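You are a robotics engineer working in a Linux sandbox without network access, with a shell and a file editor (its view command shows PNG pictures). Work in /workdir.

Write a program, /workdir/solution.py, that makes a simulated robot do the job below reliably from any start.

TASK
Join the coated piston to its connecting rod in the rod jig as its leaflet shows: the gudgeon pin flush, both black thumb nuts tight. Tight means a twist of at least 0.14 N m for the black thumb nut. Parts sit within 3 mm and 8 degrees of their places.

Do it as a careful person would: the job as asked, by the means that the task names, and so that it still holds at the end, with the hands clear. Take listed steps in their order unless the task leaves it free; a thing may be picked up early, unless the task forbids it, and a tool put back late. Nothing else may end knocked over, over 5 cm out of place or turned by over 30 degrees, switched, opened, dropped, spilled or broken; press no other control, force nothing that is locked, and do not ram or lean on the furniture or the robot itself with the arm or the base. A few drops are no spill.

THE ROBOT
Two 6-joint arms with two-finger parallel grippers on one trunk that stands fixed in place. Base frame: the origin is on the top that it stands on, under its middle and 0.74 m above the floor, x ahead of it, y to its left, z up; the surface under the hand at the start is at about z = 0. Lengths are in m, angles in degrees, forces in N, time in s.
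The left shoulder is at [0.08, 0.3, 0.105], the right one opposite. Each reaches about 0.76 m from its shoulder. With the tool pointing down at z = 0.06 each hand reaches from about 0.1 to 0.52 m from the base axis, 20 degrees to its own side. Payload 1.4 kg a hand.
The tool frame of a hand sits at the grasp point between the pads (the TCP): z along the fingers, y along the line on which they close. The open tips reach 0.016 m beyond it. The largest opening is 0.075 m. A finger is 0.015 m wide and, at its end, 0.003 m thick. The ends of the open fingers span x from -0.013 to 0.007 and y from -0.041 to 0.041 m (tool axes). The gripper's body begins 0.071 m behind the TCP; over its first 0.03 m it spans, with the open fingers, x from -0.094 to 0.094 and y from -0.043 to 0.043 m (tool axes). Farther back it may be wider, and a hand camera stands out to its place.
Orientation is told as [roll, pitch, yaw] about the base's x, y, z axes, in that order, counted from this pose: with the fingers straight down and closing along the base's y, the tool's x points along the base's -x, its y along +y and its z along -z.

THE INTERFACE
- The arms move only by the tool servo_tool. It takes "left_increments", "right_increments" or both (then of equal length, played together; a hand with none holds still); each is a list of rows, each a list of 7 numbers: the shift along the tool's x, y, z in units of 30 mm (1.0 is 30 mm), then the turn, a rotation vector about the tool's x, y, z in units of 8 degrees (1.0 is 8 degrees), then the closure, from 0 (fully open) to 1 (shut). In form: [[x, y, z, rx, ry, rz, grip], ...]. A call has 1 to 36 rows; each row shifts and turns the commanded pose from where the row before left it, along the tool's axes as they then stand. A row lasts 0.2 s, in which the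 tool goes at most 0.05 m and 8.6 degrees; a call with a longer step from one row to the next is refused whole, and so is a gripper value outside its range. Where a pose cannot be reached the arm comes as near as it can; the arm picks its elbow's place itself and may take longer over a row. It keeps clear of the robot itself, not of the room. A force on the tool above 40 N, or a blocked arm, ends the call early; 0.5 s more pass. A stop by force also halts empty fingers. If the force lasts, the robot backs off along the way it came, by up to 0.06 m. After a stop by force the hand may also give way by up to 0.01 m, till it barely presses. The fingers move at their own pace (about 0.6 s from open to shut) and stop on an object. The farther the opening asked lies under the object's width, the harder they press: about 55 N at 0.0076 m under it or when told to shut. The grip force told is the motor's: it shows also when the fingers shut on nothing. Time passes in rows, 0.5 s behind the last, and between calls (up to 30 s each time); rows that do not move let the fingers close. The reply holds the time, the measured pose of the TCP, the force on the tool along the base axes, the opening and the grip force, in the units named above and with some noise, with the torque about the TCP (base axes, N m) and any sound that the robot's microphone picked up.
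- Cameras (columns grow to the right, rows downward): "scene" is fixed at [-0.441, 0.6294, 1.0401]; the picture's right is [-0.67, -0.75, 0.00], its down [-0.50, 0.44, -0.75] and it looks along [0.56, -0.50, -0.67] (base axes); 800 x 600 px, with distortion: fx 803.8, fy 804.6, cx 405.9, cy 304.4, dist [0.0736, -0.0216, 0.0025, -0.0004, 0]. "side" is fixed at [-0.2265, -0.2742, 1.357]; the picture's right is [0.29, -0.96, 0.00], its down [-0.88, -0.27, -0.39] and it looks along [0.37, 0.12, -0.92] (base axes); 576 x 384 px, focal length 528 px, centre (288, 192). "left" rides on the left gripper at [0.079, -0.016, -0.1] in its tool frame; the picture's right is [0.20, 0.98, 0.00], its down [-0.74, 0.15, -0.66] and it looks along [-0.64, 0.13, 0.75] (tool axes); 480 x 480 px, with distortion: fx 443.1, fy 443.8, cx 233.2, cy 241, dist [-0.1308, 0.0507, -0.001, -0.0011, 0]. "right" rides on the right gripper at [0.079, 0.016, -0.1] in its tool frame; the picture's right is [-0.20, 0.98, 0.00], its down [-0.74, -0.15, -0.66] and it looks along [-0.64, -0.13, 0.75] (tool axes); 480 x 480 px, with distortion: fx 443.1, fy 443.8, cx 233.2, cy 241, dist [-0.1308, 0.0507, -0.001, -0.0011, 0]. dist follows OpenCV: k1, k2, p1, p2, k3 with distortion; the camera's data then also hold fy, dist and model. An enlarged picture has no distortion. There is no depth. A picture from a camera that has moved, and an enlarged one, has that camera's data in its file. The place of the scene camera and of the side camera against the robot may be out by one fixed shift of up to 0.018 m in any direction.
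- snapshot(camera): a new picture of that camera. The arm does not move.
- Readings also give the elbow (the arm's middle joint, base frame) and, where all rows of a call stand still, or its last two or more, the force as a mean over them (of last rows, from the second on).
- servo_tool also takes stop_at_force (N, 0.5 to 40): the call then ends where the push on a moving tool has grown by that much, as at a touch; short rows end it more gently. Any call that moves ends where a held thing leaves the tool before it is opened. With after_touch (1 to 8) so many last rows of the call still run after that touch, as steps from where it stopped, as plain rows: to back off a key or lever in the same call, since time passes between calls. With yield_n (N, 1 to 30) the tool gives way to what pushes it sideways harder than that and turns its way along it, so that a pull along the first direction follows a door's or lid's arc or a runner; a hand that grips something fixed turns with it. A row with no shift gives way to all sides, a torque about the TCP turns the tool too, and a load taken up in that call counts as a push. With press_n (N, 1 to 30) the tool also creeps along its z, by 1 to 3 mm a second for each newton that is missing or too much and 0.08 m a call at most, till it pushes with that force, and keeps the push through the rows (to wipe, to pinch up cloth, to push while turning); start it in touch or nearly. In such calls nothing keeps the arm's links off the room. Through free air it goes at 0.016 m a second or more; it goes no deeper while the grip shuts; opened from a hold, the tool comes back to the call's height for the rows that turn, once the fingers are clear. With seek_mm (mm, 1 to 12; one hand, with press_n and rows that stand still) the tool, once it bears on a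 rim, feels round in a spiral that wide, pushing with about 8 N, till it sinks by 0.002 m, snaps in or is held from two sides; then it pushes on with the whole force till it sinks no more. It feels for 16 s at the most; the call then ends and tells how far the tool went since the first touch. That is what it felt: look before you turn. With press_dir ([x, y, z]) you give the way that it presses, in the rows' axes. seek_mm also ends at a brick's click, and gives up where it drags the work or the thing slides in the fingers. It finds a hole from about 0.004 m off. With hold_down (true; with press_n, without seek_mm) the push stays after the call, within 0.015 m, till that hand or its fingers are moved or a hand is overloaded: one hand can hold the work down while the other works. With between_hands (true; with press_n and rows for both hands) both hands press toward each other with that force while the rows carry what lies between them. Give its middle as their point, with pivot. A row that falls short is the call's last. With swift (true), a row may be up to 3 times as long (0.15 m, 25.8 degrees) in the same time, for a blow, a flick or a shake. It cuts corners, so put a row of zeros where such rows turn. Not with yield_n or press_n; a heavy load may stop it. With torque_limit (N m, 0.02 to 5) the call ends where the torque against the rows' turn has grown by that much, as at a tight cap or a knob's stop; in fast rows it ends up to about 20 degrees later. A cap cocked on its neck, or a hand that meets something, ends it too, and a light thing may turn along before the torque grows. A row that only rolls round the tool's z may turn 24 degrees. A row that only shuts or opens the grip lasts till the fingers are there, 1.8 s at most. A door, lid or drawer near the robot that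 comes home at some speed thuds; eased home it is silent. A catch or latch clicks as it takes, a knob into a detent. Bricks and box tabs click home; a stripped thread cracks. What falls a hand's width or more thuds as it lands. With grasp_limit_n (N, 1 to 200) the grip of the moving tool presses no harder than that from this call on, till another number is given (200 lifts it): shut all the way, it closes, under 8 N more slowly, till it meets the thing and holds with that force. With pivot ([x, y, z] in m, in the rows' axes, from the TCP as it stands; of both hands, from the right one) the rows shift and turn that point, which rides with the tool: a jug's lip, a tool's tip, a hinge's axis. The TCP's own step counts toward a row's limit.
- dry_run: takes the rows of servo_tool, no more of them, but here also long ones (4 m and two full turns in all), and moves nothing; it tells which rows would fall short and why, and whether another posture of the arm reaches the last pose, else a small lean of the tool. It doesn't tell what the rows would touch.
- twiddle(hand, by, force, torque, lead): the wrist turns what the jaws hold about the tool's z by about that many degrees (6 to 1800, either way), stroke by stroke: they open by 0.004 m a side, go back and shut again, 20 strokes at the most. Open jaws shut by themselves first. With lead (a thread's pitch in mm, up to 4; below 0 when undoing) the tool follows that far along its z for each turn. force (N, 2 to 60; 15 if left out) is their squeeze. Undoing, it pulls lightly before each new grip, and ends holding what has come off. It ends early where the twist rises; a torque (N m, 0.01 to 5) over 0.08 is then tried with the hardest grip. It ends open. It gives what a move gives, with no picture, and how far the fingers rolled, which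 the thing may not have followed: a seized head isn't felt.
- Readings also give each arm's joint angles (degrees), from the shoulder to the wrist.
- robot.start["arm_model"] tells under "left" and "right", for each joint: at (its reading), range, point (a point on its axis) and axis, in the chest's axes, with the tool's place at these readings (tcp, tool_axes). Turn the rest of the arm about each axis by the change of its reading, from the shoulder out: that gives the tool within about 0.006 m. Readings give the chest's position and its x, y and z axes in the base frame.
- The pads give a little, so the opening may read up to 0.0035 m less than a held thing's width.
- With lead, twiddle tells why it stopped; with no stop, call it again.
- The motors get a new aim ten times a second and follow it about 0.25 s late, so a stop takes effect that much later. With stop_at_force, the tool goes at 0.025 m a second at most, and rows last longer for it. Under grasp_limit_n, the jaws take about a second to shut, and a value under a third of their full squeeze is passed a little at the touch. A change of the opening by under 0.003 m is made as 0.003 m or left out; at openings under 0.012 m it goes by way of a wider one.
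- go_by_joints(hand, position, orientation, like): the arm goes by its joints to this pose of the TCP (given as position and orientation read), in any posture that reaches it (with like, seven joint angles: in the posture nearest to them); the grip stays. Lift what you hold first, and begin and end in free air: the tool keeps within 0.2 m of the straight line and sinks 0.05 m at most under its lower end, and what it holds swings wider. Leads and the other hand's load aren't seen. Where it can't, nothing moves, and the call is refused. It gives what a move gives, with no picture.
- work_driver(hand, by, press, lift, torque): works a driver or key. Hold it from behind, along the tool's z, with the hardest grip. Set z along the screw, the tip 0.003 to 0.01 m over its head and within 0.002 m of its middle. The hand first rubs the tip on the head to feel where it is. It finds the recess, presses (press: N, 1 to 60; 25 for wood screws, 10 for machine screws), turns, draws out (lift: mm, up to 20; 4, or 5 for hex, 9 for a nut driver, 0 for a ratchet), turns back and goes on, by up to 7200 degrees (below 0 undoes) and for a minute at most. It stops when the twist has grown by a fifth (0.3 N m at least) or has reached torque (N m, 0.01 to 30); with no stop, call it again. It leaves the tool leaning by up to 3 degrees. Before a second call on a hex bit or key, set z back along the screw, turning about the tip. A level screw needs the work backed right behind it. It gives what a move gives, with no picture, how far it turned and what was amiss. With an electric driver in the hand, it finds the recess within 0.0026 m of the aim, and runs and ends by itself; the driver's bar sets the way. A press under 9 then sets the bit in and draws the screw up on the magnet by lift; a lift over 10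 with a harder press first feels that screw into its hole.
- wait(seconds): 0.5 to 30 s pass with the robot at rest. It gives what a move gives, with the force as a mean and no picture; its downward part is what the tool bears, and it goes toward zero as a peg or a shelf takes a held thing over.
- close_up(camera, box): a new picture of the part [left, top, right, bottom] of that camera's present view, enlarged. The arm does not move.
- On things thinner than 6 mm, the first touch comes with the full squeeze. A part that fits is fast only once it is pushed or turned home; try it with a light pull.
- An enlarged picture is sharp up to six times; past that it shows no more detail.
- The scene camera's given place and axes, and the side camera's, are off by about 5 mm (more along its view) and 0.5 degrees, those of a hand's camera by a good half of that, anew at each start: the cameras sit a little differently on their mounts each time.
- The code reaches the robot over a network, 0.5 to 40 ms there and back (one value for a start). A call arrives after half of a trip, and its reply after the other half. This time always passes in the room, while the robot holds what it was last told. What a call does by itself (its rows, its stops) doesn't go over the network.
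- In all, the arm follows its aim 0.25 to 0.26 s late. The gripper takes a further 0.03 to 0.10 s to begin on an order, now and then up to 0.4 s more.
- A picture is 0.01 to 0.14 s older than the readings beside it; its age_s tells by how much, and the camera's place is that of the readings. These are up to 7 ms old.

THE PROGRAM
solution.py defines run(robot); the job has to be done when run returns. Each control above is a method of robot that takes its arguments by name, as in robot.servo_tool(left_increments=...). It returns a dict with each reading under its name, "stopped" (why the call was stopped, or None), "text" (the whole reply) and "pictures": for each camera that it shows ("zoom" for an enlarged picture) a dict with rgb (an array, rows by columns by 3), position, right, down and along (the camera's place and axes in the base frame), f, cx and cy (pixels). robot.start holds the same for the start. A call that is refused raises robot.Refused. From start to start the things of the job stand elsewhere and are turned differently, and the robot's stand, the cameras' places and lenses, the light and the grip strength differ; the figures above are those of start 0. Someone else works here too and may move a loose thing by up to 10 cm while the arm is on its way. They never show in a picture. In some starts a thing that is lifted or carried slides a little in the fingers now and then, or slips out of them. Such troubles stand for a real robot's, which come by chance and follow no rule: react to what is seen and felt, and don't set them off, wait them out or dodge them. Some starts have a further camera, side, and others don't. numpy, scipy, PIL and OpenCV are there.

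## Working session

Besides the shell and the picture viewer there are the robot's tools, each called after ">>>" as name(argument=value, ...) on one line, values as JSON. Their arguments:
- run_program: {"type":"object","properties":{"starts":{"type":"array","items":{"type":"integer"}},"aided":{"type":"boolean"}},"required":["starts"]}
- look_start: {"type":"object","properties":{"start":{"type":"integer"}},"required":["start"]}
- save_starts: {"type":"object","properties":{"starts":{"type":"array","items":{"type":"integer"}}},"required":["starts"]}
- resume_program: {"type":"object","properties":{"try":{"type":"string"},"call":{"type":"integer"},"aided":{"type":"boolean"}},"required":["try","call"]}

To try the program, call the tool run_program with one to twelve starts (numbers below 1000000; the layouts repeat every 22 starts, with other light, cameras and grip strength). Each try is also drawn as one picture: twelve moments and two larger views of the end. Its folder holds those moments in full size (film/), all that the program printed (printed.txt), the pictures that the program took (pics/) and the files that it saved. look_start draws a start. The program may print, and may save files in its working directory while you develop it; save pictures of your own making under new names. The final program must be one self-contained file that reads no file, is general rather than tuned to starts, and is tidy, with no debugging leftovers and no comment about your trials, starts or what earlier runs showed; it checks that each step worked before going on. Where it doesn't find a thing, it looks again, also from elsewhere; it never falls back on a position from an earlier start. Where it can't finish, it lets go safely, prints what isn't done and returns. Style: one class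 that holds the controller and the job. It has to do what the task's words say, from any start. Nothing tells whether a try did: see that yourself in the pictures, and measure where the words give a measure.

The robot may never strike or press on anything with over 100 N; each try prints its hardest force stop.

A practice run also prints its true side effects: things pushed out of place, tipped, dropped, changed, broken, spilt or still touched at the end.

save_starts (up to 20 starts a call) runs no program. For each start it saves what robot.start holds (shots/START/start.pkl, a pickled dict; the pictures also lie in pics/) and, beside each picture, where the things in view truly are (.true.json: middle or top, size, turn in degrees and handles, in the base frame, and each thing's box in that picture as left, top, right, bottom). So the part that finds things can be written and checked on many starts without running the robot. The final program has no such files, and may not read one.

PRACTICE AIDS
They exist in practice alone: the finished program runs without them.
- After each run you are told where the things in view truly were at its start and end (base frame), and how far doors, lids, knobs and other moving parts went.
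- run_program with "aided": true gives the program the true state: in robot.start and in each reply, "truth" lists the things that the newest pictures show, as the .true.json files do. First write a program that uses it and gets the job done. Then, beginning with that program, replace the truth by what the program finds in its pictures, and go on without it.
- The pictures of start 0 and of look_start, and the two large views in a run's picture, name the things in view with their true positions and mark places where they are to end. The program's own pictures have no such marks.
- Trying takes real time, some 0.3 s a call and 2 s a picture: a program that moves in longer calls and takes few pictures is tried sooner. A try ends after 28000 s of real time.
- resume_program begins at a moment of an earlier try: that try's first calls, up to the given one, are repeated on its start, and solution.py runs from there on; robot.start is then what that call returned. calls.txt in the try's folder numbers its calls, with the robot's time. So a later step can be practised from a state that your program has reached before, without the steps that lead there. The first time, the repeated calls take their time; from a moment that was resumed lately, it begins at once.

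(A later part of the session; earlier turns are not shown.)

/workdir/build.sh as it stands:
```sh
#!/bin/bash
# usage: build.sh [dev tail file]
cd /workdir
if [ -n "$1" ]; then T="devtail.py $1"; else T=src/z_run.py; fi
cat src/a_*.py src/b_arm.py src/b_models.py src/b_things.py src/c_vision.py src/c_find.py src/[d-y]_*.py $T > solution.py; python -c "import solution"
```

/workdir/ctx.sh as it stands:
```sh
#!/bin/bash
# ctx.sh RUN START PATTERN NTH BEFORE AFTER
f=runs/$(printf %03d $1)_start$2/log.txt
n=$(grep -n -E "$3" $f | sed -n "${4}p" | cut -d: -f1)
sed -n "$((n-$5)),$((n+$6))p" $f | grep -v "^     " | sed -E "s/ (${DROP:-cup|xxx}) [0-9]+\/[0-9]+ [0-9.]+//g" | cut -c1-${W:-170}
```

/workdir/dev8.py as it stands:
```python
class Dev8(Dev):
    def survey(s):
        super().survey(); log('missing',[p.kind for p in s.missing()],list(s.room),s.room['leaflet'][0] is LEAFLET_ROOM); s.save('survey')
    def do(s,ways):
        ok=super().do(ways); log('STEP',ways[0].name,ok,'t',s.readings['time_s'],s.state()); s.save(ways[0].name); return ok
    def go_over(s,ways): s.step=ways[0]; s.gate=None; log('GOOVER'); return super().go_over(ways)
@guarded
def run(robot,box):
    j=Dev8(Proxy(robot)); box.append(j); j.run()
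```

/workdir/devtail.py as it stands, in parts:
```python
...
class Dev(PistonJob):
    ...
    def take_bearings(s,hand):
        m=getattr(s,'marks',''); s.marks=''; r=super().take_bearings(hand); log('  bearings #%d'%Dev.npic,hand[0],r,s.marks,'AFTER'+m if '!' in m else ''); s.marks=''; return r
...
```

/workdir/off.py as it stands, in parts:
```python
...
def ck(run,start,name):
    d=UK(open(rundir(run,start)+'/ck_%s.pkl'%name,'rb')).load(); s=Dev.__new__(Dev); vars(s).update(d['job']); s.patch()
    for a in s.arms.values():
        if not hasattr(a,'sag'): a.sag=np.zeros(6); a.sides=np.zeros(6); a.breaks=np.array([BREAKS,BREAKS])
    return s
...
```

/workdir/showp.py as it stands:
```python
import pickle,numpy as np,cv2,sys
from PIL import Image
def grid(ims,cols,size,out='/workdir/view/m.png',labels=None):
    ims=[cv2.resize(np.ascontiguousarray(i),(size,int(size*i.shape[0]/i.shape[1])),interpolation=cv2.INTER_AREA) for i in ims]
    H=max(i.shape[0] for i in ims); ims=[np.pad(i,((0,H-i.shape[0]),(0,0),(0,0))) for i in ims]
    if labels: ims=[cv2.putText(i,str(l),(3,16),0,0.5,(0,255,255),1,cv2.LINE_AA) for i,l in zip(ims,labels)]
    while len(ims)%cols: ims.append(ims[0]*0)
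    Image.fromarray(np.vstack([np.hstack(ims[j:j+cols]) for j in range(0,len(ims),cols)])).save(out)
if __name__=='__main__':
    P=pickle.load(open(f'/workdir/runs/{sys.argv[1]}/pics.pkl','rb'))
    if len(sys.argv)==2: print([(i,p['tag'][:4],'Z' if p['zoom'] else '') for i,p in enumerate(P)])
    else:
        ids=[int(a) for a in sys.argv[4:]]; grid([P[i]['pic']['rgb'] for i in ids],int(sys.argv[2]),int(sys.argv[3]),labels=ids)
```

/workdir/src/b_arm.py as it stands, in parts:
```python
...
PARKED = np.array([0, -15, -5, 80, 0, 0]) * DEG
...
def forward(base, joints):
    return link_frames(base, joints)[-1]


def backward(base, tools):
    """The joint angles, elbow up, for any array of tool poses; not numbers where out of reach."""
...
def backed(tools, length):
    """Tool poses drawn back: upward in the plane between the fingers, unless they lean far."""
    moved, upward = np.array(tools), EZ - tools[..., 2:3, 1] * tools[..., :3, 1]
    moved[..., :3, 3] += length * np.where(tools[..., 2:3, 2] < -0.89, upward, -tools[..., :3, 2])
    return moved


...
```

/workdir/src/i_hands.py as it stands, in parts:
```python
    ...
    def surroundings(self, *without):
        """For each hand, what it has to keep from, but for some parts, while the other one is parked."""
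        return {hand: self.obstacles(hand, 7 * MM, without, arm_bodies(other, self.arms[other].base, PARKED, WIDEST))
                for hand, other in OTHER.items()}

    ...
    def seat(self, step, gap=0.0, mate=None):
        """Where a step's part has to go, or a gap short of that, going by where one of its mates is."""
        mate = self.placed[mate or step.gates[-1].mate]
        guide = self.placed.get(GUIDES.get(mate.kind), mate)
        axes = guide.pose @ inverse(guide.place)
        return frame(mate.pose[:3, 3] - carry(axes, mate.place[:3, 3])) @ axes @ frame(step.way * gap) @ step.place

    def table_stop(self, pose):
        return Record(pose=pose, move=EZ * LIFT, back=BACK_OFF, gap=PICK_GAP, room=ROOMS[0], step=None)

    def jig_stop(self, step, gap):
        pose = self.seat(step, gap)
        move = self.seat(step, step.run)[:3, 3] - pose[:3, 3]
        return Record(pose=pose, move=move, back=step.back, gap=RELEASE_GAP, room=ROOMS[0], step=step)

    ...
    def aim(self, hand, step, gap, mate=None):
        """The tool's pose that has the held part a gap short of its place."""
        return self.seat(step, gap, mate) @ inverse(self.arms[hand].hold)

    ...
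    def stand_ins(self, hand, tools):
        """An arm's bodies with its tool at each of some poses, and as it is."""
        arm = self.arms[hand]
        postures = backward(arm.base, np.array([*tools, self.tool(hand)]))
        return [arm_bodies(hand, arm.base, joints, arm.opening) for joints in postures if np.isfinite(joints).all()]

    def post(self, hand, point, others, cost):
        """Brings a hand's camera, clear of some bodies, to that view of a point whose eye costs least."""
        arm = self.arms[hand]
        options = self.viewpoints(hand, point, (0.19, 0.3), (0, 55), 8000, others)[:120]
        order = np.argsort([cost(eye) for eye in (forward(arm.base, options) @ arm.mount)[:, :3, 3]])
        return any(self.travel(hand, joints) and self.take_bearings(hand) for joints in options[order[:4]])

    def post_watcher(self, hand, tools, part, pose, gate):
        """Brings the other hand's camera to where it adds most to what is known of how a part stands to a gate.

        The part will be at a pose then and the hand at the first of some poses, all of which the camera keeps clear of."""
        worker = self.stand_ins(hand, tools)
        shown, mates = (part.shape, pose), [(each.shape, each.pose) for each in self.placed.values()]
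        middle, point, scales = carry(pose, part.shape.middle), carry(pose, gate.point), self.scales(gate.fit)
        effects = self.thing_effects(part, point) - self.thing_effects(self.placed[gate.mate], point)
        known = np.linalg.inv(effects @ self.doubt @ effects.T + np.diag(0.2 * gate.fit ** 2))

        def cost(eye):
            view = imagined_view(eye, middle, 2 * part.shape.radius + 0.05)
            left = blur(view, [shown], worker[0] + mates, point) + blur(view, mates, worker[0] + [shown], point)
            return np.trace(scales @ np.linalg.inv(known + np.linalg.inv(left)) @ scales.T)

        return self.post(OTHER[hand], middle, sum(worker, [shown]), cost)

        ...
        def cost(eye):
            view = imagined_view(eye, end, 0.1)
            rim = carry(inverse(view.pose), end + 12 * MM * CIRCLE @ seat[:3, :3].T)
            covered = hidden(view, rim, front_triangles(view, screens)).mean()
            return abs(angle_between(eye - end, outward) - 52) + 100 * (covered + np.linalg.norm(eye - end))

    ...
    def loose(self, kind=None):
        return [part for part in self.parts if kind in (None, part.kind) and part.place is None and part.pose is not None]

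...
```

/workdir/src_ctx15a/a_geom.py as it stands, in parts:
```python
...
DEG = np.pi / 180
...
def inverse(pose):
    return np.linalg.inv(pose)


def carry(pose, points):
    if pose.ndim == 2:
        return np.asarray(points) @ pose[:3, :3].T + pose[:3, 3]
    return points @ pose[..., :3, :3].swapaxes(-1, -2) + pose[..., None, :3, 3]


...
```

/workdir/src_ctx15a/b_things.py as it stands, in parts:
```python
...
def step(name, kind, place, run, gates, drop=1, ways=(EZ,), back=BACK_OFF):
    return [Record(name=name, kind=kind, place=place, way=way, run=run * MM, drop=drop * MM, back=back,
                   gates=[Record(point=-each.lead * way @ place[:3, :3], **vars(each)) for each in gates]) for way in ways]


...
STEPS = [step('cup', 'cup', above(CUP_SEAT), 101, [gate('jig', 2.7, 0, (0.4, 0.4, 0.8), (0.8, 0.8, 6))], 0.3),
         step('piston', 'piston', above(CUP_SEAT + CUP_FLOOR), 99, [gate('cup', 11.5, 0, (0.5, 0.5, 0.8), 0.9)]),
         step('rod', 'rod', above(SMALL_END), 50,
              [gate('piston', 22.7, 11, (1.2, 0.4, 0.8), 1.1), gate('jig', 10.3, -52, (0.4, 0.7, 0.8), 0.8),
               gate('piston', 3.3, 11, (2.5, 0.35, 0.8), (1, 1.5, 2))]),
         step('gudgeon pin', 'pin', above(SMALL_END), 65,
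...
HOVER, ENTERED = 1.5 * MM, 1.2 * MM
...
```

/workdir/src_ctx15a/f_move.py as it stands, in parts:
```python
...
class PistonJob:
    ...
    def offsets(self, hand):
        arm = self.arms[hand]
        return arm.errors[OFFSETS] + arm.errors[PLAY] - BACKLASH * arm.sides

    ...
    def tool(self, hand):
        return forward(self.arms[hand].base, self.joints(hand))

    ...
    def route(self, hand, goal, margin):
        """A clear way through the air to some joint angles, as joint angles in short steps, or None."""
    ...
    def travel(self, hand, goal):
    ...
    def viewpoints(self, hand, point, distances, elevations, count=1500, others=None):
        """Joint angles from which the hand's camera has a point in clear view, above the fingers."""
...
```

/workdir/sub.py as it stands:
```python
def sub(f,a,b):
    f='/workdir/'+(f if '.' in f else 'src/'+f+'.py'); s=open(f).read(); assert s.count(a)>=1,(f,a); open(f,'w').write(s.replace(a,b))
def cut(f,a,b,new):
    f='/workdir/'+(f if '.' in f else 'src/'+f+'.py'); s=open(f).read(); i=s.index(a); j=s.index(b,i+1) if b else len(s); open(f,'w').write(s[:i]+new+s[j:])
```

```bash
cd /workdir; grep -n "def clear_way" -A9 src/i_hands.py; DROP='cup|jig' W=190 ./ctx.sh 42 1035 "TROUBLE the gudgeon pin has jammed" 1 34 40
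```

```text
150:    def clear_way(self, part, stops):
151-        """Moves aside those loose parts that lie in or near a part's way into the jig."""
152-        bodies = [(part.shape, frame(share * stop.move) @ stop.pose) for stop in stops for share in np.linspace(0, 1, 9)]
153-        distances = distance_field(body_points(bodies, 2 * MM), 2 * BERTH)
154-        for other in self.loose():
155-            room = np.inf if other is part else distances(body_points([(other.shape, other.pose)], 2 * MM)).min()
156-            if room < BERTH and not self.move_aside([other], bodies) and room < ROOMS[0]:
157-                raise Trouble('the %s lies in the way' % other.kind)
158-
159-    def move_aside(self, parts, bodies):
  #157 r [ 0.64 64.85  0.99 |-0.06 -0.99  0.35]  pin 63/198 0.2
  #158 l [ 0.93 64.97  0.67 |-0.01 -0.91  0.27]  pis 61/410 0.2 rod 55/133 1.7 pin 71/161 1.0
  #159 r [ 2.26 54.29 -0.07 |-0.06 -0.25 -0.65]  pin 61/65 1.2
  #160 l [ 2.43 54.36 -0.29 | 0.01 -0.25 -0.74]  pis 63/404 0.1 rod 57/145 1.3 pin 66/158 0.8
  settle True 1 3.0 -> [-0.45  1.11  0.31 | 0.76 -0.20  0.69] F [-0.8, -1.6, -1.6]
  #161 r [ 0.23 50.98  0.27 |-0.90  0.13 -0.75]  pin 61/59 1.2
  #162 l [ 0.52 51.18 -0.13 |-0.79  0.06 -0.66]  pis 62/426 0.1 rod 56/147 0.6 pin 65/168 0.7
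  bearings #163 l True  
 watcher True az 49 el 34 d 303
  #164 r [ 1.03 51.96  0.67 |-0.63 -0.04 -0.71]  pin 62/59 0.5
  #165 l [ 0.90 52.03  0.53 |-0.54  0.09 -0.57]  pis 64/451 0.6 rod 69/124 1.0 pin 62/159 3.5
 thread piston 48.20000000000001
  settle True 12 2.6 -> [-0.27  0.36 -0.08 |-0.23  0.15  0.48] F [0.4, 1.3, -0.6]
  #166 r [ 0.15 49.69  0.05 | 0.25 -0.25 -0.52]  pin 60/40 1.4
  #167 l [ 0.03 49.69  0.11 | 0.32 -0.23 -0.52]  pis 58/456 1.3 rod 66/145 2.0 pin 59/161 0.9
  settle True 1 3.9 -> [ 0.20  0.01 -0.06 | 0.57  0.61  0.61] F [0.1, 0.2, -1.1]
  #168 r [-0.02 45.39 -0.06 |-0.62 -0.59 -0.64]  pin 65/32 1.6
  #169 l [-0.16 45.79 -0.17 |-0.57 -0.57 -0.78]  pis 67/475 1.1 rod 65/166 1.3 pin 58/173 3.8
 through
  settle True 2 4.0 -> [-0.18  0.57  0.05 | 1.02  0.79  0.77] F [-0.8, -2.6, -3.1]
  #170 r [-0.20 41.51  0.31 |-1.03 -0.80 -0.56]  rod 56/59 1.7
  #171 l [-0.16 41.51  0.35 |-1.08 -0.85  0.79]  pis 64/500 0.9 rod 65/200 0.7 pin 52/146 2.3
  settle True 1 4.1 -> [-0.61 -0.44  0.02 | 1.06  0.72  0.32] F [-0.2, -0.9, -2.3]
  #172 r [ 0.69 37.82  0.09 |-1.03 -0.72 -0.32]  rod 49/86 0.9
  #173 l [ 0.46 37.85  0.17 |-1.01 -0.73  0.15]  pis 65/516 0.3 rod 64/228 0.8 pin 53/133 2.2
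  settle True 4 4.1 -> [ 0.13 -0.53 -0.02 | 1.21  0.71  0.18] F [0.4, 0.0, -0.6]
  #174 r [ 0.53 35.37 -0.45 |-1.26 -0.71 -0.00]  rod 45/97 0.9
  #175 l [ 0.06 35.01  0.07 |-1.13 -0.69 -0.29]  pis 64/533 0.2 rod 64/246 0.4 pin 67/74 1.7
  settle False 1 4.1 -> [-0.95 -1.55  0.31 | 1.24  0.26  0.65] F [-1.4, 2.4, -0.8]
  #176 r [ 0.84 32.67 -0.28 |-1.20 -0.24 -0.62]  rod 47/220 0.4
  #177 l [ 0.61 32.59 -0.16 |-1.19 -0.25 -0.51]  pis 66/530 0.2 rod 64/257 0.2 pin 48/126 2.8
  settle True 1 4.1 -> [-0.10 -1.42  0.30 | 0.22  0.81  0.58] F [-0.2, -1.8, -1.1]
  #178 r [-0.12 30.26 -0.32 |-0.27 -0.51 -0.51]  pis 58/91 2.0 rod 49/339 1.6
  #179 l [-2.94 29.91  1.65 |-3.89 -1.20 -2.96]  pis 64/558 0.2 rod 62/277 1.2 pin* 51/79 5.7
TROUBLE the gudgeon pin has jammed
REGROUP gudgeon pin
  #180 r   pin 65/194 3.3
  settle False 8 5.7 -> [ 0.87  0.24 -1.60 | 0.22  0.96 -0.40] F [-3.7, -1.7, -1.1]
  grip right 22.0 -> 22.0 0.0
  #181 r   pin 48/219 9.6
  ident pin False 0.5 #183 score 0.63 shown 0.73 colour 0.67 around 0.00 [ 328.34 -250.66   -9.74]
  ident pin False 0.5 #184 score 0.61 shown 0.73 colour 0.65 around 0.00 [ 328.21 -250.69   -9.51]
  bearings #185 r True  
  ident pin True 0.45 #186 score 0.63 shown 1.00 colour 0.66 around 0.00 [ 327.51 -250.43    4.9 ]
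regrouped; missing []
 open_up pin right 12.8 room 2.0 19s
PICK pin gudgeon pin right 16.2 at [ 328.15 -249.79    8.55] tilts [1, 29] tcp [-5.35 18.    9.27] z [ 0.5   0.   -0.87] x [ 0. -1. -0.] way [0. 1. 0.] cpu 170
  grip right 26.0 -> 26.2 0.0
  #187 r   pin 51/238 4.5
  settle True 1 2.5 -> [ 0.13 -0.22 -0.12 | 0.28  0.12 -0.05] F [1.2, 0.1, -0.5]
  #188 r   pin 51/225 3.4
  settle True 9 4.7 -> [-0.57  0.03  0.46 |-0.32 -0.38  0.30] F [-0.2, 1.2, 0.0]
  #189 r   pin 58/224 1.0
  settle True 6 1.1 -> [ 0.14  0.30 -0.03 | 0.03 -0.15  0.31] F [-1.6, -0.1, -0.2]
  settle True 0 0.4 -> [ 0.14  0.29 -0.03 | 0.03 -0.15  0.31] F [-1.6, -0.1, -0.2]
  grip right 0.0 -> 15.0 36.9
  #190 r   pin 61/191 2.4
  #191 r [-3.74 61.46 -4.64 |-0.65  1.07  1.15]  pin 64/193 1.0
  bearings #192 l True  
 watcher True az 42 el 45 d 301
  #193 r [-3.37 62.61 -2.01 |-0.55  1.05  1.16]  pin 62/196 0.3
  #194 l [-2.17 63.39 -3.63 |-0.08  1.15  1.42]  pis 66/419 1.7 pin 67/131 4.8
  settle True 2 4.3 -> [ 0.26  0.07  0.30 |-0.17  0.47 -0.28] F [0.6, -1.8, -1.8]
  #195 r [ 0.41 62.53 -0.15 | 0.21 -0.39  0.06]  pis 71/84 3.1 pin 64/197 0.5
  #196 l [ 0.41 62.52 -0.17 | 0.21 -0.39  0.06]  pis 67/451 0.7 pin 70/129 1.1
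  #197 r [ 0.59 55.18 -1.62 |-0.27 -0.17 -0.39]  pin 69/99 1.6
  #198 l [ 0.77 55.23 -1.80 |-0.21 -0.04 -0.40]  pis 64/452 0.1 pin 62/127 0.5
  settle True 1 3.2 -> [-0.66  0.58  0.63 | 1.02  0.12  0.46] F [0.3, 1.9, -1.3]
  #199 r [-0.02 51.97 -0.34 |-1.06 -0.07 -0.39]  pin 70/78 0.6
  #200 l [ 0.32 52.07 -0.60 |-1.04 -0.12 -0.44]  pis 66/461 0.4 rod 52/73 1.8 pin 57/152 1.8
  bearings #201 l True  
 watcher True az 34 el 41 d 264
  #202 r [ 0.51 52.06 -0.37 |-1.02 -0.20 -0.49]  pin 67/82 0.1
  #203 l [ 0.58 52.08 -0.48 |-0.88 -0.14 -0.29]  pis 63/453 1.2 rod 55/67 1.4 pin 64/158 2.5
 thread piston 48.20000000000001
```

```bash
cd /workdir && DROP='cup|jig' W=170 ./ctx.sh 42 1035 "TROUBLE the pin was lost" 1 22 16; echo ------; DROP='cup|jig' W=170 ./ctx.sh 42 1036 "TROUBLE the gudgeon pin did not" 1 28 14
```

```text
  settle True 3 4.8 -> [ 0.01  0.38 -0.13 | 0.94 -0.57  0.32] F [-0.8, -1.7, -2.3]
  #206 r [-0.06 45.32  0.50 |-0.97  0.57 -0.39]  pin 63/43 1.2
  #207 l [ 0.00 45.42  0.37 |-0.93  0.59 -0.35]  pis 63/464 0.1 rod 60/141 1.2 pin 57/120 2.8
 through
  settle True 2 4.1 -> [-0.01 -1.14 -0.43 | 0.64 -2.08  0.54] F [-2.2, -1.4, -2.7]
  #208 r [-0.43 42.66  0.44 |-0.55  2.16 -0.44]  rod 59/67 2.1
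  #209 l [-0.27 42.31  0.50 |-0.59  2.11 -0.42]  pis 63/475 0.5 rod 56/174 2.6 pin 66/94 1.1
  settle True 2 4.2 -> [-0.12 -0.94 -0.38 | 0.63 -2.42  0.81] F [-0.8, 0.2, -2.8]
  #210 r [ 0.25 39.08  0.57 |-0.54  2.41 -0.73]  rod 50/159 1.7
  #211 l [-0.21 39.13  0.52 |-0.50  2.50 -0.02]  pis 65/487 0.5 rod 59/206 1.5 pin 50/108 1.5
  settle True 3 4.3 -> [ 0.32 -0.53 -0.41 | 1.05 -2.73  0.39] F [-0.6, 0.8, -1.1]
  #212 r [-0.01 35.50  0.54 |-1.07  2.69 -0.32]  rod 43/186 1.2
  #213 l [-0.30 35.36  0.47 |-1.03  2.77 -0.23]  pis 66/488 0.3 rod 58/248 0.3 pin* 44/115 1.8
  settle True 2 4.3 -> [-0.58  0.02 -0.04 | 0.86 -3.32  0.80] F [-3.0, -1.8, -3.2]
  #214 r [ 1.07 32.78 -0.62 |-0.61  3.65 -0.73]  !rod 40/259 1.4
  #215 l [ 0.78 33.00 -0.61 |-0.61  3.63 -0.35]  pis 66/471 0.4 rod 57/265 0.4 !pin* 42/28 16.2
  settle True 1 4.6 -> [-0.19 -1.11  0.53 | 0.60 -3.50  0.44] F [-2.7, -4.0, -3.1]
  #216 r [ 0.27 30.60 -0.55 |-0.74  3.56  0.35]  pis 50/77 1.9 rod 43/327 1.7
  #217 l [-0.27 30.93 -0.75 |-0.87  3.46  0.15]  pis 45/623 5.5 rod 54/281 0.9 !pin* 44/27 11.9
  settle False 8 4.5 -> [ 0.03 -1.00  0.84 | 0.73 -4.05  0.61] F [-1.3, 0.6, -2.2]
  #218 r [ 0.21 28.26 -0.80 |-0.73  4.15 -1.18]  pis 64/119 0.6 rod 45/436 0.5
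  #219 l [-0.07 28.35 -0.59 |-0.81  4.14 -1.06]  pis 44/608 0.6 rod 54/312 0.6 !pin* 41/97 5.7
TROUBLE the pin was lost from sight
REGROUP gudgeon pin
  #220 r   pin 63/196 0.6
  settle True 2 5.0 -> [ 0.47 -0.42  0.21 | 0.39  0.58 -0.64] F [-1.6, -2.4, -0.9]
  grip right 22.0 -> 22.0 0.1
  #221 r   pin 53/213 13.4
  ident pin False 0.5 #223 score 0.35 shown 1.00 colour 0.65 around 0.01 [ 329.14 -251.61    1.33]
  bearings #224 r True  
  ident pin True 0.45 #225 score 0.61 shown 0.95 colour 0.38 around 0.00 [ 328.22 -247.62    8.85]
regrouped; missing []
 open_up pin right 12.8 room 2.0 18s
PICK pin gudgeon pin right 15.0 at [ 328.42 -247.47    8.39] tilts [9, 50] tcp [-8.07 19.86  6.77] z [ 0.75 -0.17 -0.63] x [-0.13 -0.98  0.11] way [0. 1. 0.] cpu 213
  grip right 26.0 -> 26.2 0.0
  #226 r   pin 56/209 15.5
  settle True 0 1.7 -> [ 1.16 -1.18 -0.22 |-0.10  0.10 -0.13] F [-2.0, 0.2, 0.5]
  #227 r   pin 53/206 2.8
  settle True 9 2.6 -> [ 0.16  0.57  0.28 | 0.38 -0.26  0.08] F [0.0, 0.1, -0.3]
------
  #172 r [ 0.65 44.80  0.05 | 0.36 -1.08  0.18]  pin 66/73 0.1
  #173 l [ 0.65 44.80  0.05 | 0.36 -1.08  0.18] 
  settle False 8 4.1 -> [-1.33 -3.51  0.30 |-0.64  0.96  0.01] F [-0.3, 0.9, 0.1]
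  SHOVE [-0.76  0.13  0.71  3.19 -2.27 -0.04] left [-0.43 -3.58 -0.54 |-0.73  0.18 -0.02] F [-0.2, -0.2, 0.6]
  settle True 5 2.1 -> [-0.03  0.22 -0.07 | 0.02  0.89 -0.32] F [0.2, -1.5, 0.4]
  #174 r [ 0.91 46.14  0.81 |-0.03 -0.94  0.25]  pin 70/84 0.5
  #175 l [ 0.91 46.14  0.81 |-0.03 -0.94  0.25] 
  settle True 1 4.0 -> [-0.60 -1.47  0.02 | 0.16  0.88  0.12] F [0.5, 1.5, -0.4]
  #176 r [ 1.40 43.85  0.87 |-0.14 -0.90 -0.16]  pin 69/73 0.5
  #177 l [ 1.40 43.85  0.87 |-0.14 -0.90 -0.16] 
  settle False 2 4.4 -> [-1.71 -3.48 -0.50 | 0.09  0.82  0.19] F [-3.7, -0.3, -1.4]
  SHOVE [-1.15  0.2   1.07  4.77 -3.37 -0.03] left [-1.44 -3.23 -1.42 |-0.67  0.61 -0.44] F [-0.8, 0.3, -1.1]
  settle True 3 4.0 -> [-0.33  0.25  0.36 | 0.22  0.90 -0.20] F [-0.4, -0.2, -0.7]
  #178 r [-0.91 45.13 -1.38 |-0.21 -0.94  0.30]  pin 67/86 0.6
  #179 l [-0.91 45.13 -1.38 |-0.21 -0.94  0.30] 
  settle False 8 4.1 -> [-1.12 -3.72  1.20 |-0.22  0.89 -0.02] F [-0.6, 0.4, -0.8]
  SHOVE [-1.52  0.28  1.44  6.4  -4.46 -0.06] left [-1.36 -3.41  0.05 |-0.91  0.20  0.14] F [-0.1, 2.3, -0.2]
  settle True 7 2.2 -> [ 0.27  0.56  0.37 |-0.14  0.73 -0.13] F [-0.9, -2.4, -0.7]
  #180 r [ 0.93 45.41 -1.02 |-0.01 -0.81 -0.06]  pin 67/79 0.4
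  #181 l [ 0.93 45.41 -1.02 |-0.01 -0.81 -0.06] 
  settle False 8 4.0 -> [-0.57 -2.43  0.03 |-0.09  0.81  0.34] F [-1.3, 2.7, -1.6]
  #182 r [ 1.49 44.64 -0.99 | 0.25 -0.89 -0.20]  pin 64/73 0.6
  #183 l [ 1.49 44.64 -0.99 | 0.25 -0.89 -0.20] 
  settle False 2 4.4 -> [-1.74 -4.28  1.02 |-0.27  0.89  0.23] F [0.0, 2.1, -1.8]
  SHOVE [-1.92  0.34  1.79  8.   -5.64 -0.08] left [-1.15 -3.92  0.36 |-1.32  0.66 -0.23] F [-1.8, -0.3, -1.2]
  settle True 5 3.5 -> [-0.03  0.21 -0.12 |-0.27  1.36 -0.25] F [0.1, -0.5, -0.4]
  #184 r [-1.30 45.57  0.84 | 0.06 -1.41  0.05]  pin 69/83 0.7
  #185 l [-1.30 45.57  0.84 | 0.06 -1.41  0.05] 
TROUBLE the gudgeon pin did not go home
REGROUP gudgeon pin
  #186 r [-60.76 39.23 16.94 |-63.48  0.52 162.00]  pin 66/199 4.2
  settle True 1 3.3 -> [ 0.95 -0.81  0.20 | 0.10 -0.75 -0.08] F [1.6, -1.5, -1.4]
  grip right 22.0 -> 22.0 0.2
  #187 r [-63.86 40.29 -23.99 |-55.12  1.60 166.20]  pin 67/226 3.0
  ident pin False 0.5 #193 score 0.46 shown 1.00 colour 0.50 around 0.01 [ 276.6 -201.4   12.6]
  bearings #194 r True  
  ident pin True 0.45 #195 score 0.64 shown 0.96 colour 0.28 around 0.00 [ 278.21 -201.66   15.28]
regrouped; missing []
 open_up pin right 12.9 room 2.0 14s
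PICK pin gudgeon pin right 17.4 at [ 278.1  -202.35   16.79] tilts [27, 24] tcp [ -0.   -20.26  10.75] z [-0.    0.42 -0.91] x [0.   0.91 0.42] way [-0. -1. -0.] cpu 205
  grip right 26.0 -> 25.9 0.0
  #196 r [-64.26 -8.28 -24.24 |-0.17  7.49 -4.84]  pin 59/182 2.1
  settle True 0 1.1 -> [-0.25  0.13  1.04 |-0.08 -0.60  0.17] F [2.1, -0.4, -1.4]
```

```bash
cd /workdir && grep -n "def look_at" -B2 -A40 src/g_look.py; grep -n "def sight" -A48 src/g_look.py | head -90
```

```text
163-            self.take_bearings(hand)
164-
165:    def look_at(self, hand, part, mates=()):
166-        return self.sight(self.enlarge(hand, part, mates), part)
167-
168-    # ------------------------------------------------------------ finding the jig and what stands round it
169-
170-    def jig_in(self, view):
171-        """The pose of the jig in a view from afar, or None."""
172-        bench = silhouette(view, [(mesh(block(150, 480, -400, 150, 0, 100)), np.eye(4))]) & ~silhouette(view, view.screens)
173-        colours = colour_maps(view, self.wood[view.camera])
174-        spots = blob_spots(view, colours['green'] * bench, 0.05, 0.055, 4)
175-        spots += blob_spots(view, colours['grey'] * bench, 0.1, 0, 5)
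176-        poses = [frame(spot * [1, 1, 0]) @ turned(EZ, yaw) for spot in spots for yaw in range(-30, 31, 10)]
177-        fits = search(view, JIG, poses, [], FLAT, 0.05)
178-        if not fits or fits[0].score < LEAST_SCORE or fits[0].count < 120:
179-            return None
180-        spot, yaw = ray_at_height(view, project(view, fits[0].pose[:3, 3]), 0), rotation_vector(fits[0].pose)[2]
181-        return frame(spot) @ turned(EZ, yaw / DEG)
182-
183-    def find_jig(self):
184-        """Finds the jig, and the leaflet beside it, from afar; the arms swing aside till both show clearly."""
185-        clearest = -1
186-        for swing in (25, 0, -35):
187-            for hand, side in zip(HANDS, (1, -1)):
188-                self.travel(hand, PARKED + [side * swing * DEG, 0, 0, 0, 0, 0])
189-            for camera in sorted(self.robot.start['pictures'], key=lambda camera: camera in HANDS):
190-                if self.jig.pose is None or camera not in HANDS:
191-                    view = self.picture(camera)
192-                    jig = self.jig_in(view)
193-                    clearness, leaflet = (-1, None) if jig is None else self.leaflet_in(view, jig)
194-                    if clearness > clearest:
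195-                        clearest, self.jig.pose = clearness, jig
196-                        self.room.update(furniture=(FURNITURE, jig), leaflet=leaflet)
197-                    if clearest > 0.55:
198-                        return
199-        if self.jig.pose is None:
200-            raise Trouble('the jig was not found')
201-
202-    def leaflet_in(self, view, jig):
203-        """How clearly a view from afar shows the leaflet, and the room to leave for it: a whole strip if it is not seen."""
204-        poses = [jig @ frame((0.2, y, 0)) @ turned(EZ, yaw) for y in (-0.1, 0, 0.1) for yaw in range(-8, 9, 2)]
205-        white = colour_maps(view, self.wood[view.camera])['white']
111:    def sight(self, view, thing):
112-        """Fits a thing to a view and learns from it; tells whether it was there, or None if it could not show.
113-
114-        A fit has a bias that stays while the thing is seen from the same side. A part that is not yet in place and
115-        not quite where it should be is taken to have slid, if it fits well nearby."""
116-        middle, screens = carry(thing.pose, thing.shape.middle), self.things(thing)
117-        count = len(visible_edges(view, [(thing.shape, thing.pose)], screens, 4)[0])
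118-        if count < max(25, 0.25 * min(pixels_per_metre(view, middle) * thing.shape.radius, 200)):
119-            return None
120-        bias, sight = thing.biases[view.camera], unit(view.pose[:3, 3] - middle) @ thing.pose[:3, :3]
121-        kept = np.exp(-angle_between(sight, bias.sight) / 20 - abs(np.log(count / bias.count)) - 0.005)
122-        self.fade(bias.slot, kept, np.ones(6))
123-        bias.value, bias.sight, bias.count = kept * bias.value, sight, count
124-        effects = self.thing_effects(thing, middle) - self.camera_effects(view.camera, middle)
125-        slack = np.sqrt(np.diag(effects @ self.doubt @ effects.T))
126-        effects[:, bias.slot] = root = square_root(blur(view, [(thing.shape, thing.pose)], screens, middle, spread(3, 3)))
127-
128-        def seeming():
129-            return frame(middle) @ twist_pose(root @ bias.value) @ frame(-middle) @ thing.pose
130-
131-        prior = effects @ self.doubt @ effects.T
132-        result = locate(view, thing.shape, seeming(), screens, prior, np.minimum(slack, np.sqrt(np.diag(prior))), self.rng)
133-        if thing.place is None and (result.score < LEAST_SCORE or result.twist @ np.linalg.solve(prior, result.twist) > 25):
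134-            wider = prior + np.diag(spread(3, 3) ** 2)
135-            other = locate(view, thing.shape, seeming(), screens, wider, np.sqrt(np.diag(wider)), self.rng)
136-            if other.score > max(LEAST_SCORE, result.score + 0.03):
137-                self.unsettle(thing, 3, 3)
138-                prior, result = wider, other
139-        if result.score < LEAST_SCORE - 0.04:
140-            return False
141-        seen = inverse(view.pose) @ result.move @ seeming()
142-        for _ in range(3):
143-            self.correct(self.doubt @ effects.T @ np.linalg.solve(prior, gap_at(middle, seeming(), view.pose @ seen)))
144-            self.place_view(view)
145-        gain = self.doubt @ effects.T @ np.linalg.inv(prior)
146-        self.doubt = self.doubt - gain @ (prior - result.covariance) @ gain.T
147-        return True
148-
149-    def take_bearings(self, hand):
150-        """Learns where a hand's camera is from the jig in a whole picture; tells whether the jig was there."""
151-        return self.sight(self.picture(hand), self.jig)
152-
153-    def enlarge(self, hand, part, mates):
154-        """A view of a part in which the jig and some mates have been sighted. Where most of these don't fit, the camera
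155-        is not where it seems to be, and takes its bearings anew."""
156-        for again in (False, True):
157-            view = self.picture(hand, carry(part.pose, part.shape.middle), 2 * part.shape.radius + 0.05)
158-            fits = [self.sight(view, thing) for thing in [self.jig, *mates]]
159-            if again or fits.count(False) <= max(1, fits.count(True) - 1):
```

```bash
cd /workdir && DROP='xxx' W=170 ./ctx.sh 42 1036 "TROUBLE the gudgeon pin did not" 1 72 -29 | grep -v "settle\|SHOVE"; python off.py 42 3 400 1036:161,163,173
```

```text
CHECKPOINT rod call 384 t 600.7 cpu 114
 open_up pin right 13.2 room 2.0 16s
PICK pin gudgeon pin right 17.6 at [ 279.77 -202.93   16.9 ] tilts [12, 30] tcp [-5.33 18.93  9.23] z [ 0.5  -0.09 -0.86] x [-0.04 -1.    0.08] way [0. 1. 0.] cpu 152
  grip right 26.0 -> 25.9 0.1
  #151 r [-66.20 -9.21 -24.31 | 1.09 -0.71 -5.31]  jig 63/528 2.7 pin 65/225 1.4
  #152 r [-66.26 -9.43 -25.16 | 1.01  0.52 -5.40]  jig 65/515 1.3 pin 62/223 1.3
  #153 r [-66.39 -9.20 -24.49 | 1.10  0.12 -5.52]  jig 63/566 1.4 pin 67/221 0.9
  grip right 0.0 -> 15.0 39.0
  #154 r [-61.06 39.14 19.47 |-61.95  0.26 162.66]  jig 67/455 1.4 pin 65/195 0.9
  #155 r [-2.02 62.50 -3.95 |-0.07  1.06  0.19]  jig 76/262 2.1 pin 66/194 1.7
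 watcher False az 110 el 30 d 568
  #156 r [-2.14 62.52 -3.71 |-0.15  1.24  0.27]  jig 80/238 0.4 pis 67/156 2.4 pin 64/195 0.4
  #157 l [-2.14 62.52 -3.71 |-0.15  1.24  0.27] 
  #158 r [-0.21 62.61 -0.24 | 0.06  0.55  0.16]  jig 80/226 0.2 pis 69/117 1.5 pin 64/192 0.5
  #159 l [-0.21 62.61 -0.24 | 0.06  0.55  0.16] 
  #160 r [ 1.17 55.92 -0.60 | 0.20  0.76  0.21]  jig 71/415 1.7 cup 73/51 2.1 pis 74/136 3.5 pin 70/194 1.2
  #161 l [ 1.17 55.92 -0.60 | 0.20  0.76  0.21] 
  #162 r [-0.00 52.97  0.50 |-0.59  0.73  0.07]  jig 72/410 0.4 cup 68/36 0.7 pin 69/190 0.4
  #163 l [-0.00 52.97  0.50 |-0.59  0.73  0.07] 
 watcher False az 110 el 30 d 568
  #164 r [ 0.02 53.03  0.48 |-0.59  0.38  0.05]  jig 71/416 0.1 cup 68/35 0.3 pin 68/192 0.8
  #165 l [ 0.02 53.03  0.48 |-0.59  0.38  0.05] 
 thread piston 48.20000000000001
  #166 r [-0.28 50.31 -0.04 |-0.35  1.17 -0.24]  jig 67/402 0.2 pin 69/100 2.7
  #167 l [-0.28 50.31 -0.04 |-0.35  1.17 -0.24] 
  #168 r [-0.13 46.18  0.17 |-0.64  0.87 -0.48]  jig 64/332 0.4 pin 70/93 5.3
  #169 l [-0.13 46.18  0.17 |-0.64  0.87 -0.48] 
 through
  #170 r [ 1.59 43.95  1.10 |-0.81  0.96 -0.41]  jig 64/326 0.5 pin 69/78 0.8
  #171 l [ 1.59 43.95  1.10 |-0.81  0.96 -0.41] 
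```

```bash
cd /workdir && grep -c "watcher False" runs/03[2347]_start*/log.txt runs/042_start*/log.txt | grep -v ":0"; grep -h "watcher True" runs/03[2347]_start*/log.txt runs/042_start*/log.txt | wc -l; cat > t130.py <<'EOF'
from off import *
solution.LOG=open('/dev/null','w')
j=ck(42,1036,'rod'); j.errand=None
for a in j.arms.values(): a.read=PARKED.copy()
part=j.loose('pin')[0]; ways=STEPS[3]; step=ways[0]
plan=j.plan(part,j.table_stop(part.pose),[j.jig_stop(step,step.drop)],j.surroundings(part)); hand=plan.hand; arm=j.arms[hand]
arm.hold=inverse(plan.tools[1]); arm.load=part; arm.opening=.015; tool=j.aim(hand,step,.062); arm.read=backward(arm.base,tool)-j.offsets(hand); part.pose=tool@arm.hold
print(hand,tool.round(2),(arm.read/DEG).round())
gate=step.gates[0]; final=j.aim(hand,step,step.drop); tools=[j.aim(hand,step,gate.contact+HOVER),final,backed(final,step.back)]
worker=j.stand_ins(hand,tools); pose=j.seat(step,gate.contact+HOVER); others=sum(worker,[(part.shape,pose)]); mid=carry(pose,part.shape.middle)
for d,e in (((.19,.3),(0,55)),((.19,.4),(0,80)),((.3,.42),(0,80))):
    o=j.viewpoints('left',mid,d,e,8000,others); print(d,e,len(o))
    for q in o[:4]:
        eye=(forward(j.arms['left'].base,q)@j.arms['left'].mount)[:3,3]-mid
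        print('  ',(eye*1e3).round(),[j.route('left',q,m) is not None for m in (.025,.008)])
EOF
python t130.py
```

```text
runs/032_start23/log.txt:1
runs/032_start24/log.txt:2
runs/032_start28/log.txt:1
runs/032_start32/log.txt:3
runs/032_start36/log.txt:1
runs/032_start38/log.txt:1
runs/033_start22/log.txt:1
runs/033_start31/log.txt:1
runs/033_start33/log.txt:2
runs/033_start39/log.txt:1
runs/033_start46/log.txt:2
runs/033_start58/log.txt:3
runs/033_start59/log.txt:1
runs/034_start44/log.txt:1
runs/034_start45/log.txt:1
runs/034_start48/log.txt:1
runs/034_start49/log.txt:1
runs/034_start53/log.txt:1
runs/034_start54/log.txt:1
runs/034_start55/log.txt:2
runs/034_start80/log.txt:1
runs/037_start1021/log.txt:1
runs/037_start1026/log.txt:2
runs/037_start1027/log.txt:1
runs/037_start1029/log.txt:2
runs/042_start1034/log.txt:2
runs/042_start1036/log.txt:2
runs/042_start1040/log.txt:2
runs/042_start1043/log.txt:2
runs/042_start1083/log.txt:1
runs/042_start1096/log.txt:1
1906
right [[-0.05 -0.87  0.5   0.34]
 [-1.    0.   -0.09 -0.11]
 [ 0.08 -0.5  -0.86  0.05]
 [ 0.    0.    0.    1.  ]] [ 52.   5.  32.  32. -28. -38.]
(0.19, 0.3) (0, 55) 0
(0.19, 0.4) (0, 80) 14
   [-194.  298.   56.] [True, True]
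   [-243.  263.  124.] [True, True]
   [-98. 352.  72.] [True, True]
   [-137.  361.  101.] [True, True]
(0.3, 0.42) (0, 80) 49
   [-12. 359.  82.] [True, True]
   [-24. 396. 100.] [True, True]
   [-218.  303.  105.] [True, True]
   [-138.  357.  121.] [True, True]
```

```bash
cd /workdir && for f in runs/03[47]_start*/log.txt runs/042_start*/log.txt; do awk -v f=$f '/^PICK/{s=$2" "$3" "$4} /^STEP/{s="after "$2} /watcher False/{print substr(f,6,14), s, "|", $0, "|", substr(p,1,40)} {p=$0}' $f; done | cut -c1-150
```

```text
034_start44/lo pin gudgeon pin |  watcher False az 37 el 52 d 284 |   #159 l [ 0.52 53.05  1.29 |-0.85 -1.10
034_start45/lo piston piston left |  watcher False az -48 el 37 d 292 |   #74 r [ 0.63 -1.10 17.19 | 0.10 -0.11 
034_start48/lo pin gudgeon pin |  watcher False az 55 el 34 d 309 |   #169 l [ 0.14 55.67  0.12 |-0.03  0.16
034_start49/lo pin gudgeon pin |  watcher False az 59 el 14 d 312 |   #222 l [-0.58 52.32 -1.35 |-1.12  0.50
034_start53/lo pin gudgeon pin |  watcher False az 114 el 35 d 497 |   #157 r [-3.14 59.19 -1.64 |-2.71  0.55
034_start54/lo pin gudgeon pin |  watcher False az 48 el 34 d 302 |   #161 l [-0.33 55.90 -0.66 | 0.20  0.25
034_start55/lo pin gudgeon pin |  watcher False az -121 el 51 d 356 |   #169 l [ 1.59 -65.50  6.15 |-1.53  0.1
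034_start55/lo pin gudgeon pin |  watcher False az -121 el 51 d 356 |   #177 r [-0.14 -53.29 -1.13 | 1.24 -0.2
034_start80/lo pin gudgeon pin |  watcher False az 41 el 32 d 305 |   #175 l [ 0.23 55.06 -0.76 |-0.07 -0.25
037_start1021/ pin gudgeon pin |  watcher False az 41 el 41 d 299 |   #160 l [ 0.82 53.55 -0.43 |-0.08 -0.34
037_start1026/ pin gudgeon pin |  watcher False az 112 el 35 d 487 |   #176 r [-1.00 62.66  0.33 |-0.49  0.62
037_start1026/ pin gudgeon pin |  watcher False az 112 el 35 d 487 |   #182 l [ 0.07 52.96  0.18 |-1.39 -0.07
037_start1027/ pin gudgeon pin |  watcher False az 58 el 44 d 294 |   #190 l [-0.21 53.64  0.75 |-0.48  0.61
037_start1029/ pin gudgeon pin |  watcher False az -115 el 52 d 352 |   #153 l [ 1.60 -63.02 -7.50 | 0.55  0.5
037_start1029/ pin gudgeon pin |  watcher False az -115 el 52 d 352 |   #165 r [-0.01 -53.53  0.07 | 1.07 -0.2
042_start1034/ pin gudgeon pin |  watcher False az 111 el 35 d 486 |   #153 r [ 1.47 62.69 -1.19 | 1.69  0.32
042_start1034/ pin gudgeon pin |  watcher False az 111 el 35 d 486 |   #157 l [-1.44 54.28 -0.42 |-0.17 -0.31
042_start1036/ pin gudgeon pin |  watcher False az 110 el 30 d 568 |   #155 r [-2.02 62.50 -3.95 |-0.07  1.06
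042_start1036/ pin gudgeon pin |  watcher False az 110 el 30 d 568 |   #163 l [-0.00 52.97  0.50 |-0.59  0.73
042_start1040/ pin gudgeon pin |  watcher False az 110 el 39 d 438 |   #153 r [-0.31 61.60 -2.07 |-1.51  0.64
042_start1040/ pin gudgeon pin |  watcher False az 110 el 39 d 438 |   #159 l [-0.45 53.12 -0.02 |-1.37  0.08
042_start1043/ pin gudgeon pin |  watcher False az 114 el 35 d 495 |   #179 r [-2.03 59.50 -4.85 |-3.84  0.55
042_start1043/ pin gudgeon pin |  watcher False az 114 el 35 d 495 |   #185 l [ 0.39 55.73 -0.03 |-0.58  3.09
042_start1083/ pin gudgeon pin |  watcher False az 62 el 6 d 312 |   #177 l [-0.02 53.08  0.70 |-0.19  0.25
042_start1096/ pin gudgeon pin |  watcher False az 67 el 8 d 314 |   #185 l [ 0.26 53.17 -0.01 |-0.54 -0.22
```

```bash
cd /workdir && python - <<'EOF'
from sub import *
cut('i_hands','''        """Brings a hand's camera, clear of some bodies, to that view of a point whose eye costs least."""''','    def post_watcher(',
'''        """Brings a hand's camera, clear of some bodies, to that view of a point whose eye costs least, near by if it can."""
        arm = self.arms[hand]
        for distances in ((0.19, 0.3), (0.3, 0.42)):
            options = self.viewpoints(hand, point, distances, (0, 55), 8000, others)[:120]
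            order = np.argsort([cost(eye) for eye in (forward(arm.base, options) @ arm.mount)[:, :3, 3]])
            if any(self.travel(hand, joints) and self.take_bearings(hand) for joints in options[order[:4]]):
                return True
        return False

''')
EOF
./build.sh dev8.py; python off.py 42 3 420 1035:177,179,213,215,217,219
```

```text
(no output)
```

View /workdir/view/m.png

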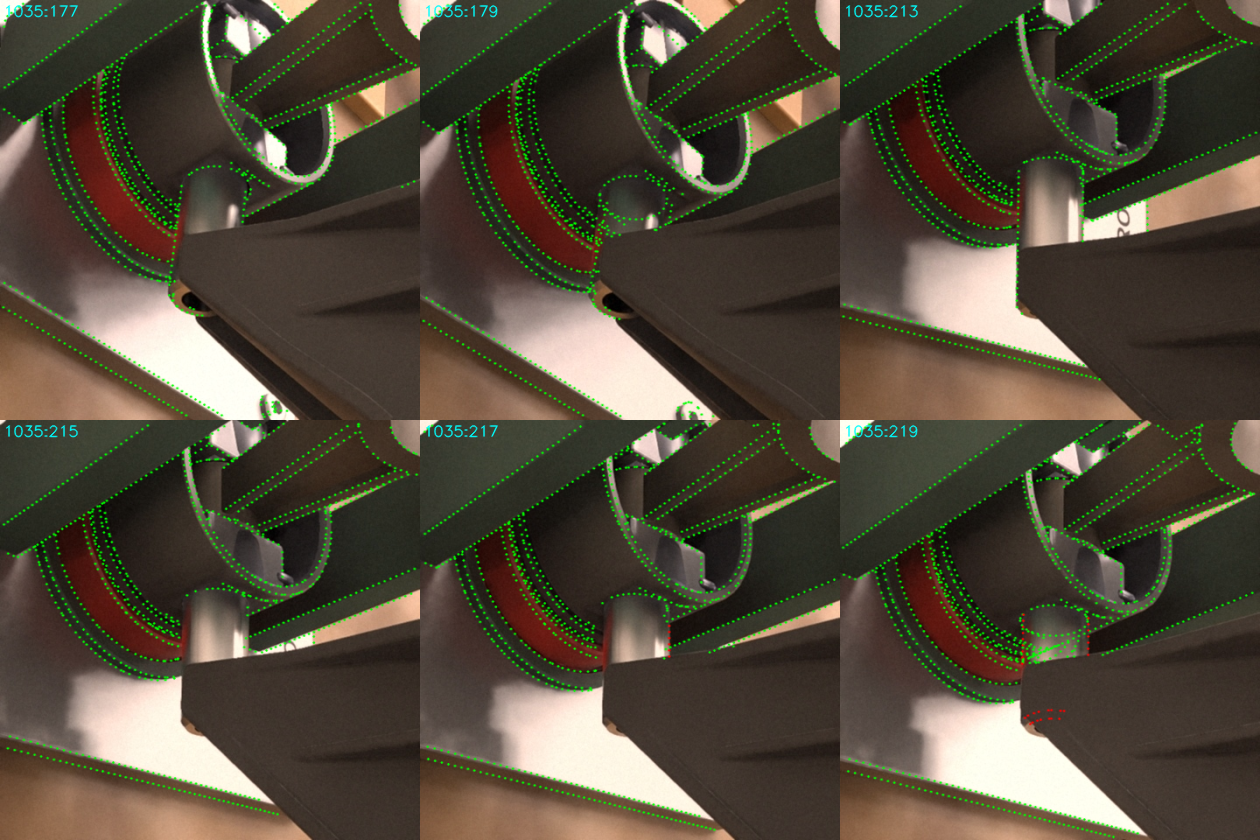

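```bash
cd /workdir && grep -n "^PICK\|TROUBLE\|ASIDE\|^STEP\|put_down\|PUT" runs/042_start1034/log.txt | cut -c1-150; ls runs/042_start1034/film; python - <<'EOF'
import sys; sys.path.insert(0,'/workdir')
from off import *
ims=[cv2.imread(f)[...,::-1][60:330,270:570] for f in sorted(glob.glob('runs/042_start1034/film/*'))[:12]]
grid([np.ascontiguousarray(i) for i in ims],4,330,labels=[f.split('/')[-1] for f in sorted(glob.glob('runs/042_start1034/film/*'))[:12]])
EOF
```

```text
14:PICK cup cup right 17.0 at [318.46  61.12   0.05] tilts [14, 15] tcp [-2.77  0.   22.34] z [ 0.26  0.   -0.97] x [-0.97  0.   -0.26] way [0. 0. 1.]
58:STEP cup True t 221.8 
62:PICK piston piston right 19.4 at [160.08 119.11   0.5 ] tilts [20, 20] tcp [-3.85  1.27 45.44] z [ 0.32 -0.11 -0.94] x [-0.89  0.29 -0.34] way [0. 
115:STEP piston True t 312.5 
120:PICK rod rod left 15.0 at [401.01  66.12   7.92] tilts [6, 94] tcp [ 0.   10.44 87.58] z [ 0.   -1.    0.09] x [ 0.   -0.09 -1.  ] way [0. 0. 1.] 
131:TROUBLE the rod is not in the hand
137:PICK rod rod left 11.4 at [402.63  66.86   7.78] tilts [5, 94] tcp [ 0.   10.44 87.58] z [ 0.   -1.    0.09] x [ 0.   -0.09 -1.  ] way [0. 0. 1.] 
226:STEP rod True t 569.3 
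232:PICK pin gudgeon pin right 14.9 at [ 145.8  -195.16    8.15] tilts [16, 33] tcp [-5.89 21.16 10.21] z [ 0.48 -0.26 -0.84] x [-0.13 -0.97  0.22] wa
348:STEP gudgeon pin True t 818.5 
355:PICK shell lower shell right 19.0 at [155.14 -33.99  19.66] tilts [26, 23] tcp [8.71 0.   1.64] z [ 0.42  0.   -0.91] x [-0.91  0.   -0.42] way [0
358:TROUBLE the shell is not where it was
363:PICK shell lower shell right 16.1 at [ 83.92 -68.73  19.56] tilts [36, 23] tcp [-20.02   0.     2.7 ] z [ 0.42 -0.   -0.91] x [-0.91  0.   -0.42] 
416:STEP lower shell True t 963.5 
424:PICK spool journal right 18.9 at [ 317.9  -242.11   19.91] tilts [18, 17] tcp [-5.32  0.    7.32] z [ 0.34  0.   -0.94] x [-0.94  0.   -0.34] way 
476:STEP journal True t 1053.7 
485:PICK shell upper shell right 12.5 at [ 444.08 -251.06    0.21] tilts [14, 12] tcp [  5.57   0.   -29.14] z [-0.26  0.    0.97] x [0.97 0.   0.26] 
528:STEP upper shell True t 1129.2 
539:PICK cap RELAY right 18.3 at [ 481.04 -179.41    0.04] tilts [0, 0] tcp [-2.5  0.  26. ] z [ 0.  0. -1.] x [-1.  0.  0.] way None cpu 211
554:PICK cap cap right 18.4 at [193.47  -7.56   0.11] tilts [21, 17] tcp [24.34  0.   21.05] z [ 0.34  0.   -0.94] x [-0.94  0.   -0.34] way [0. 0. 1.
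566:TROUBLE the cap is not in the hand
577:PICK cap cap right 19.0 at [ 350.81 -107.18  147.16] tilts [32, 37] tcp [22.87  0.   13.22] z [ 0.64  0.   -0.77] x [-0.77  0.   -0.64] way [0. 0.
580:TROUBLE the cap is not where it was
591:PICK cap cap left 17.3 at [294.86  86.87   0.13] tilts [44, 42] tcp [-35.57   0.    18.57] z [ 0.71 -0.   -0.71] x [-0.71  0.   -0.71] way [0. 0. 
671:STEP cap True t 1528.4 
682:PICK nut near nut right 17.9 at [ 243.41 -186.11    0.05] tilts [14, 13] tcp [-5.59 -3.23 22.62] z [ 0.22  0.13 -0.97] x [-0.84 -0.48 -0.26] way [
819:STEP near nut True t 1885.1 
831:PICK nut far nut right 18.0 at [ 350.09 -356.43    0.03] tilts [14, 15] tcp [-5.59 -3.23 22.62] z [ 0.22  0.13 -0.97] x [-0.84 -0.48 -0.26] way [0
991:STEP far nut True t 2289.8 
1035:STEP near nut True t 2354.7 
1060:STEP gudgeon pin True t 2378.7 
00_0s.png
01_57s.png
02_120s.png
03_234s.png
04_366s.png
05_563s.png
06_818s.png
07_1009s.png
08_1246s.png
09_1620s.png
10_2001s.png
11_2394s.png
```

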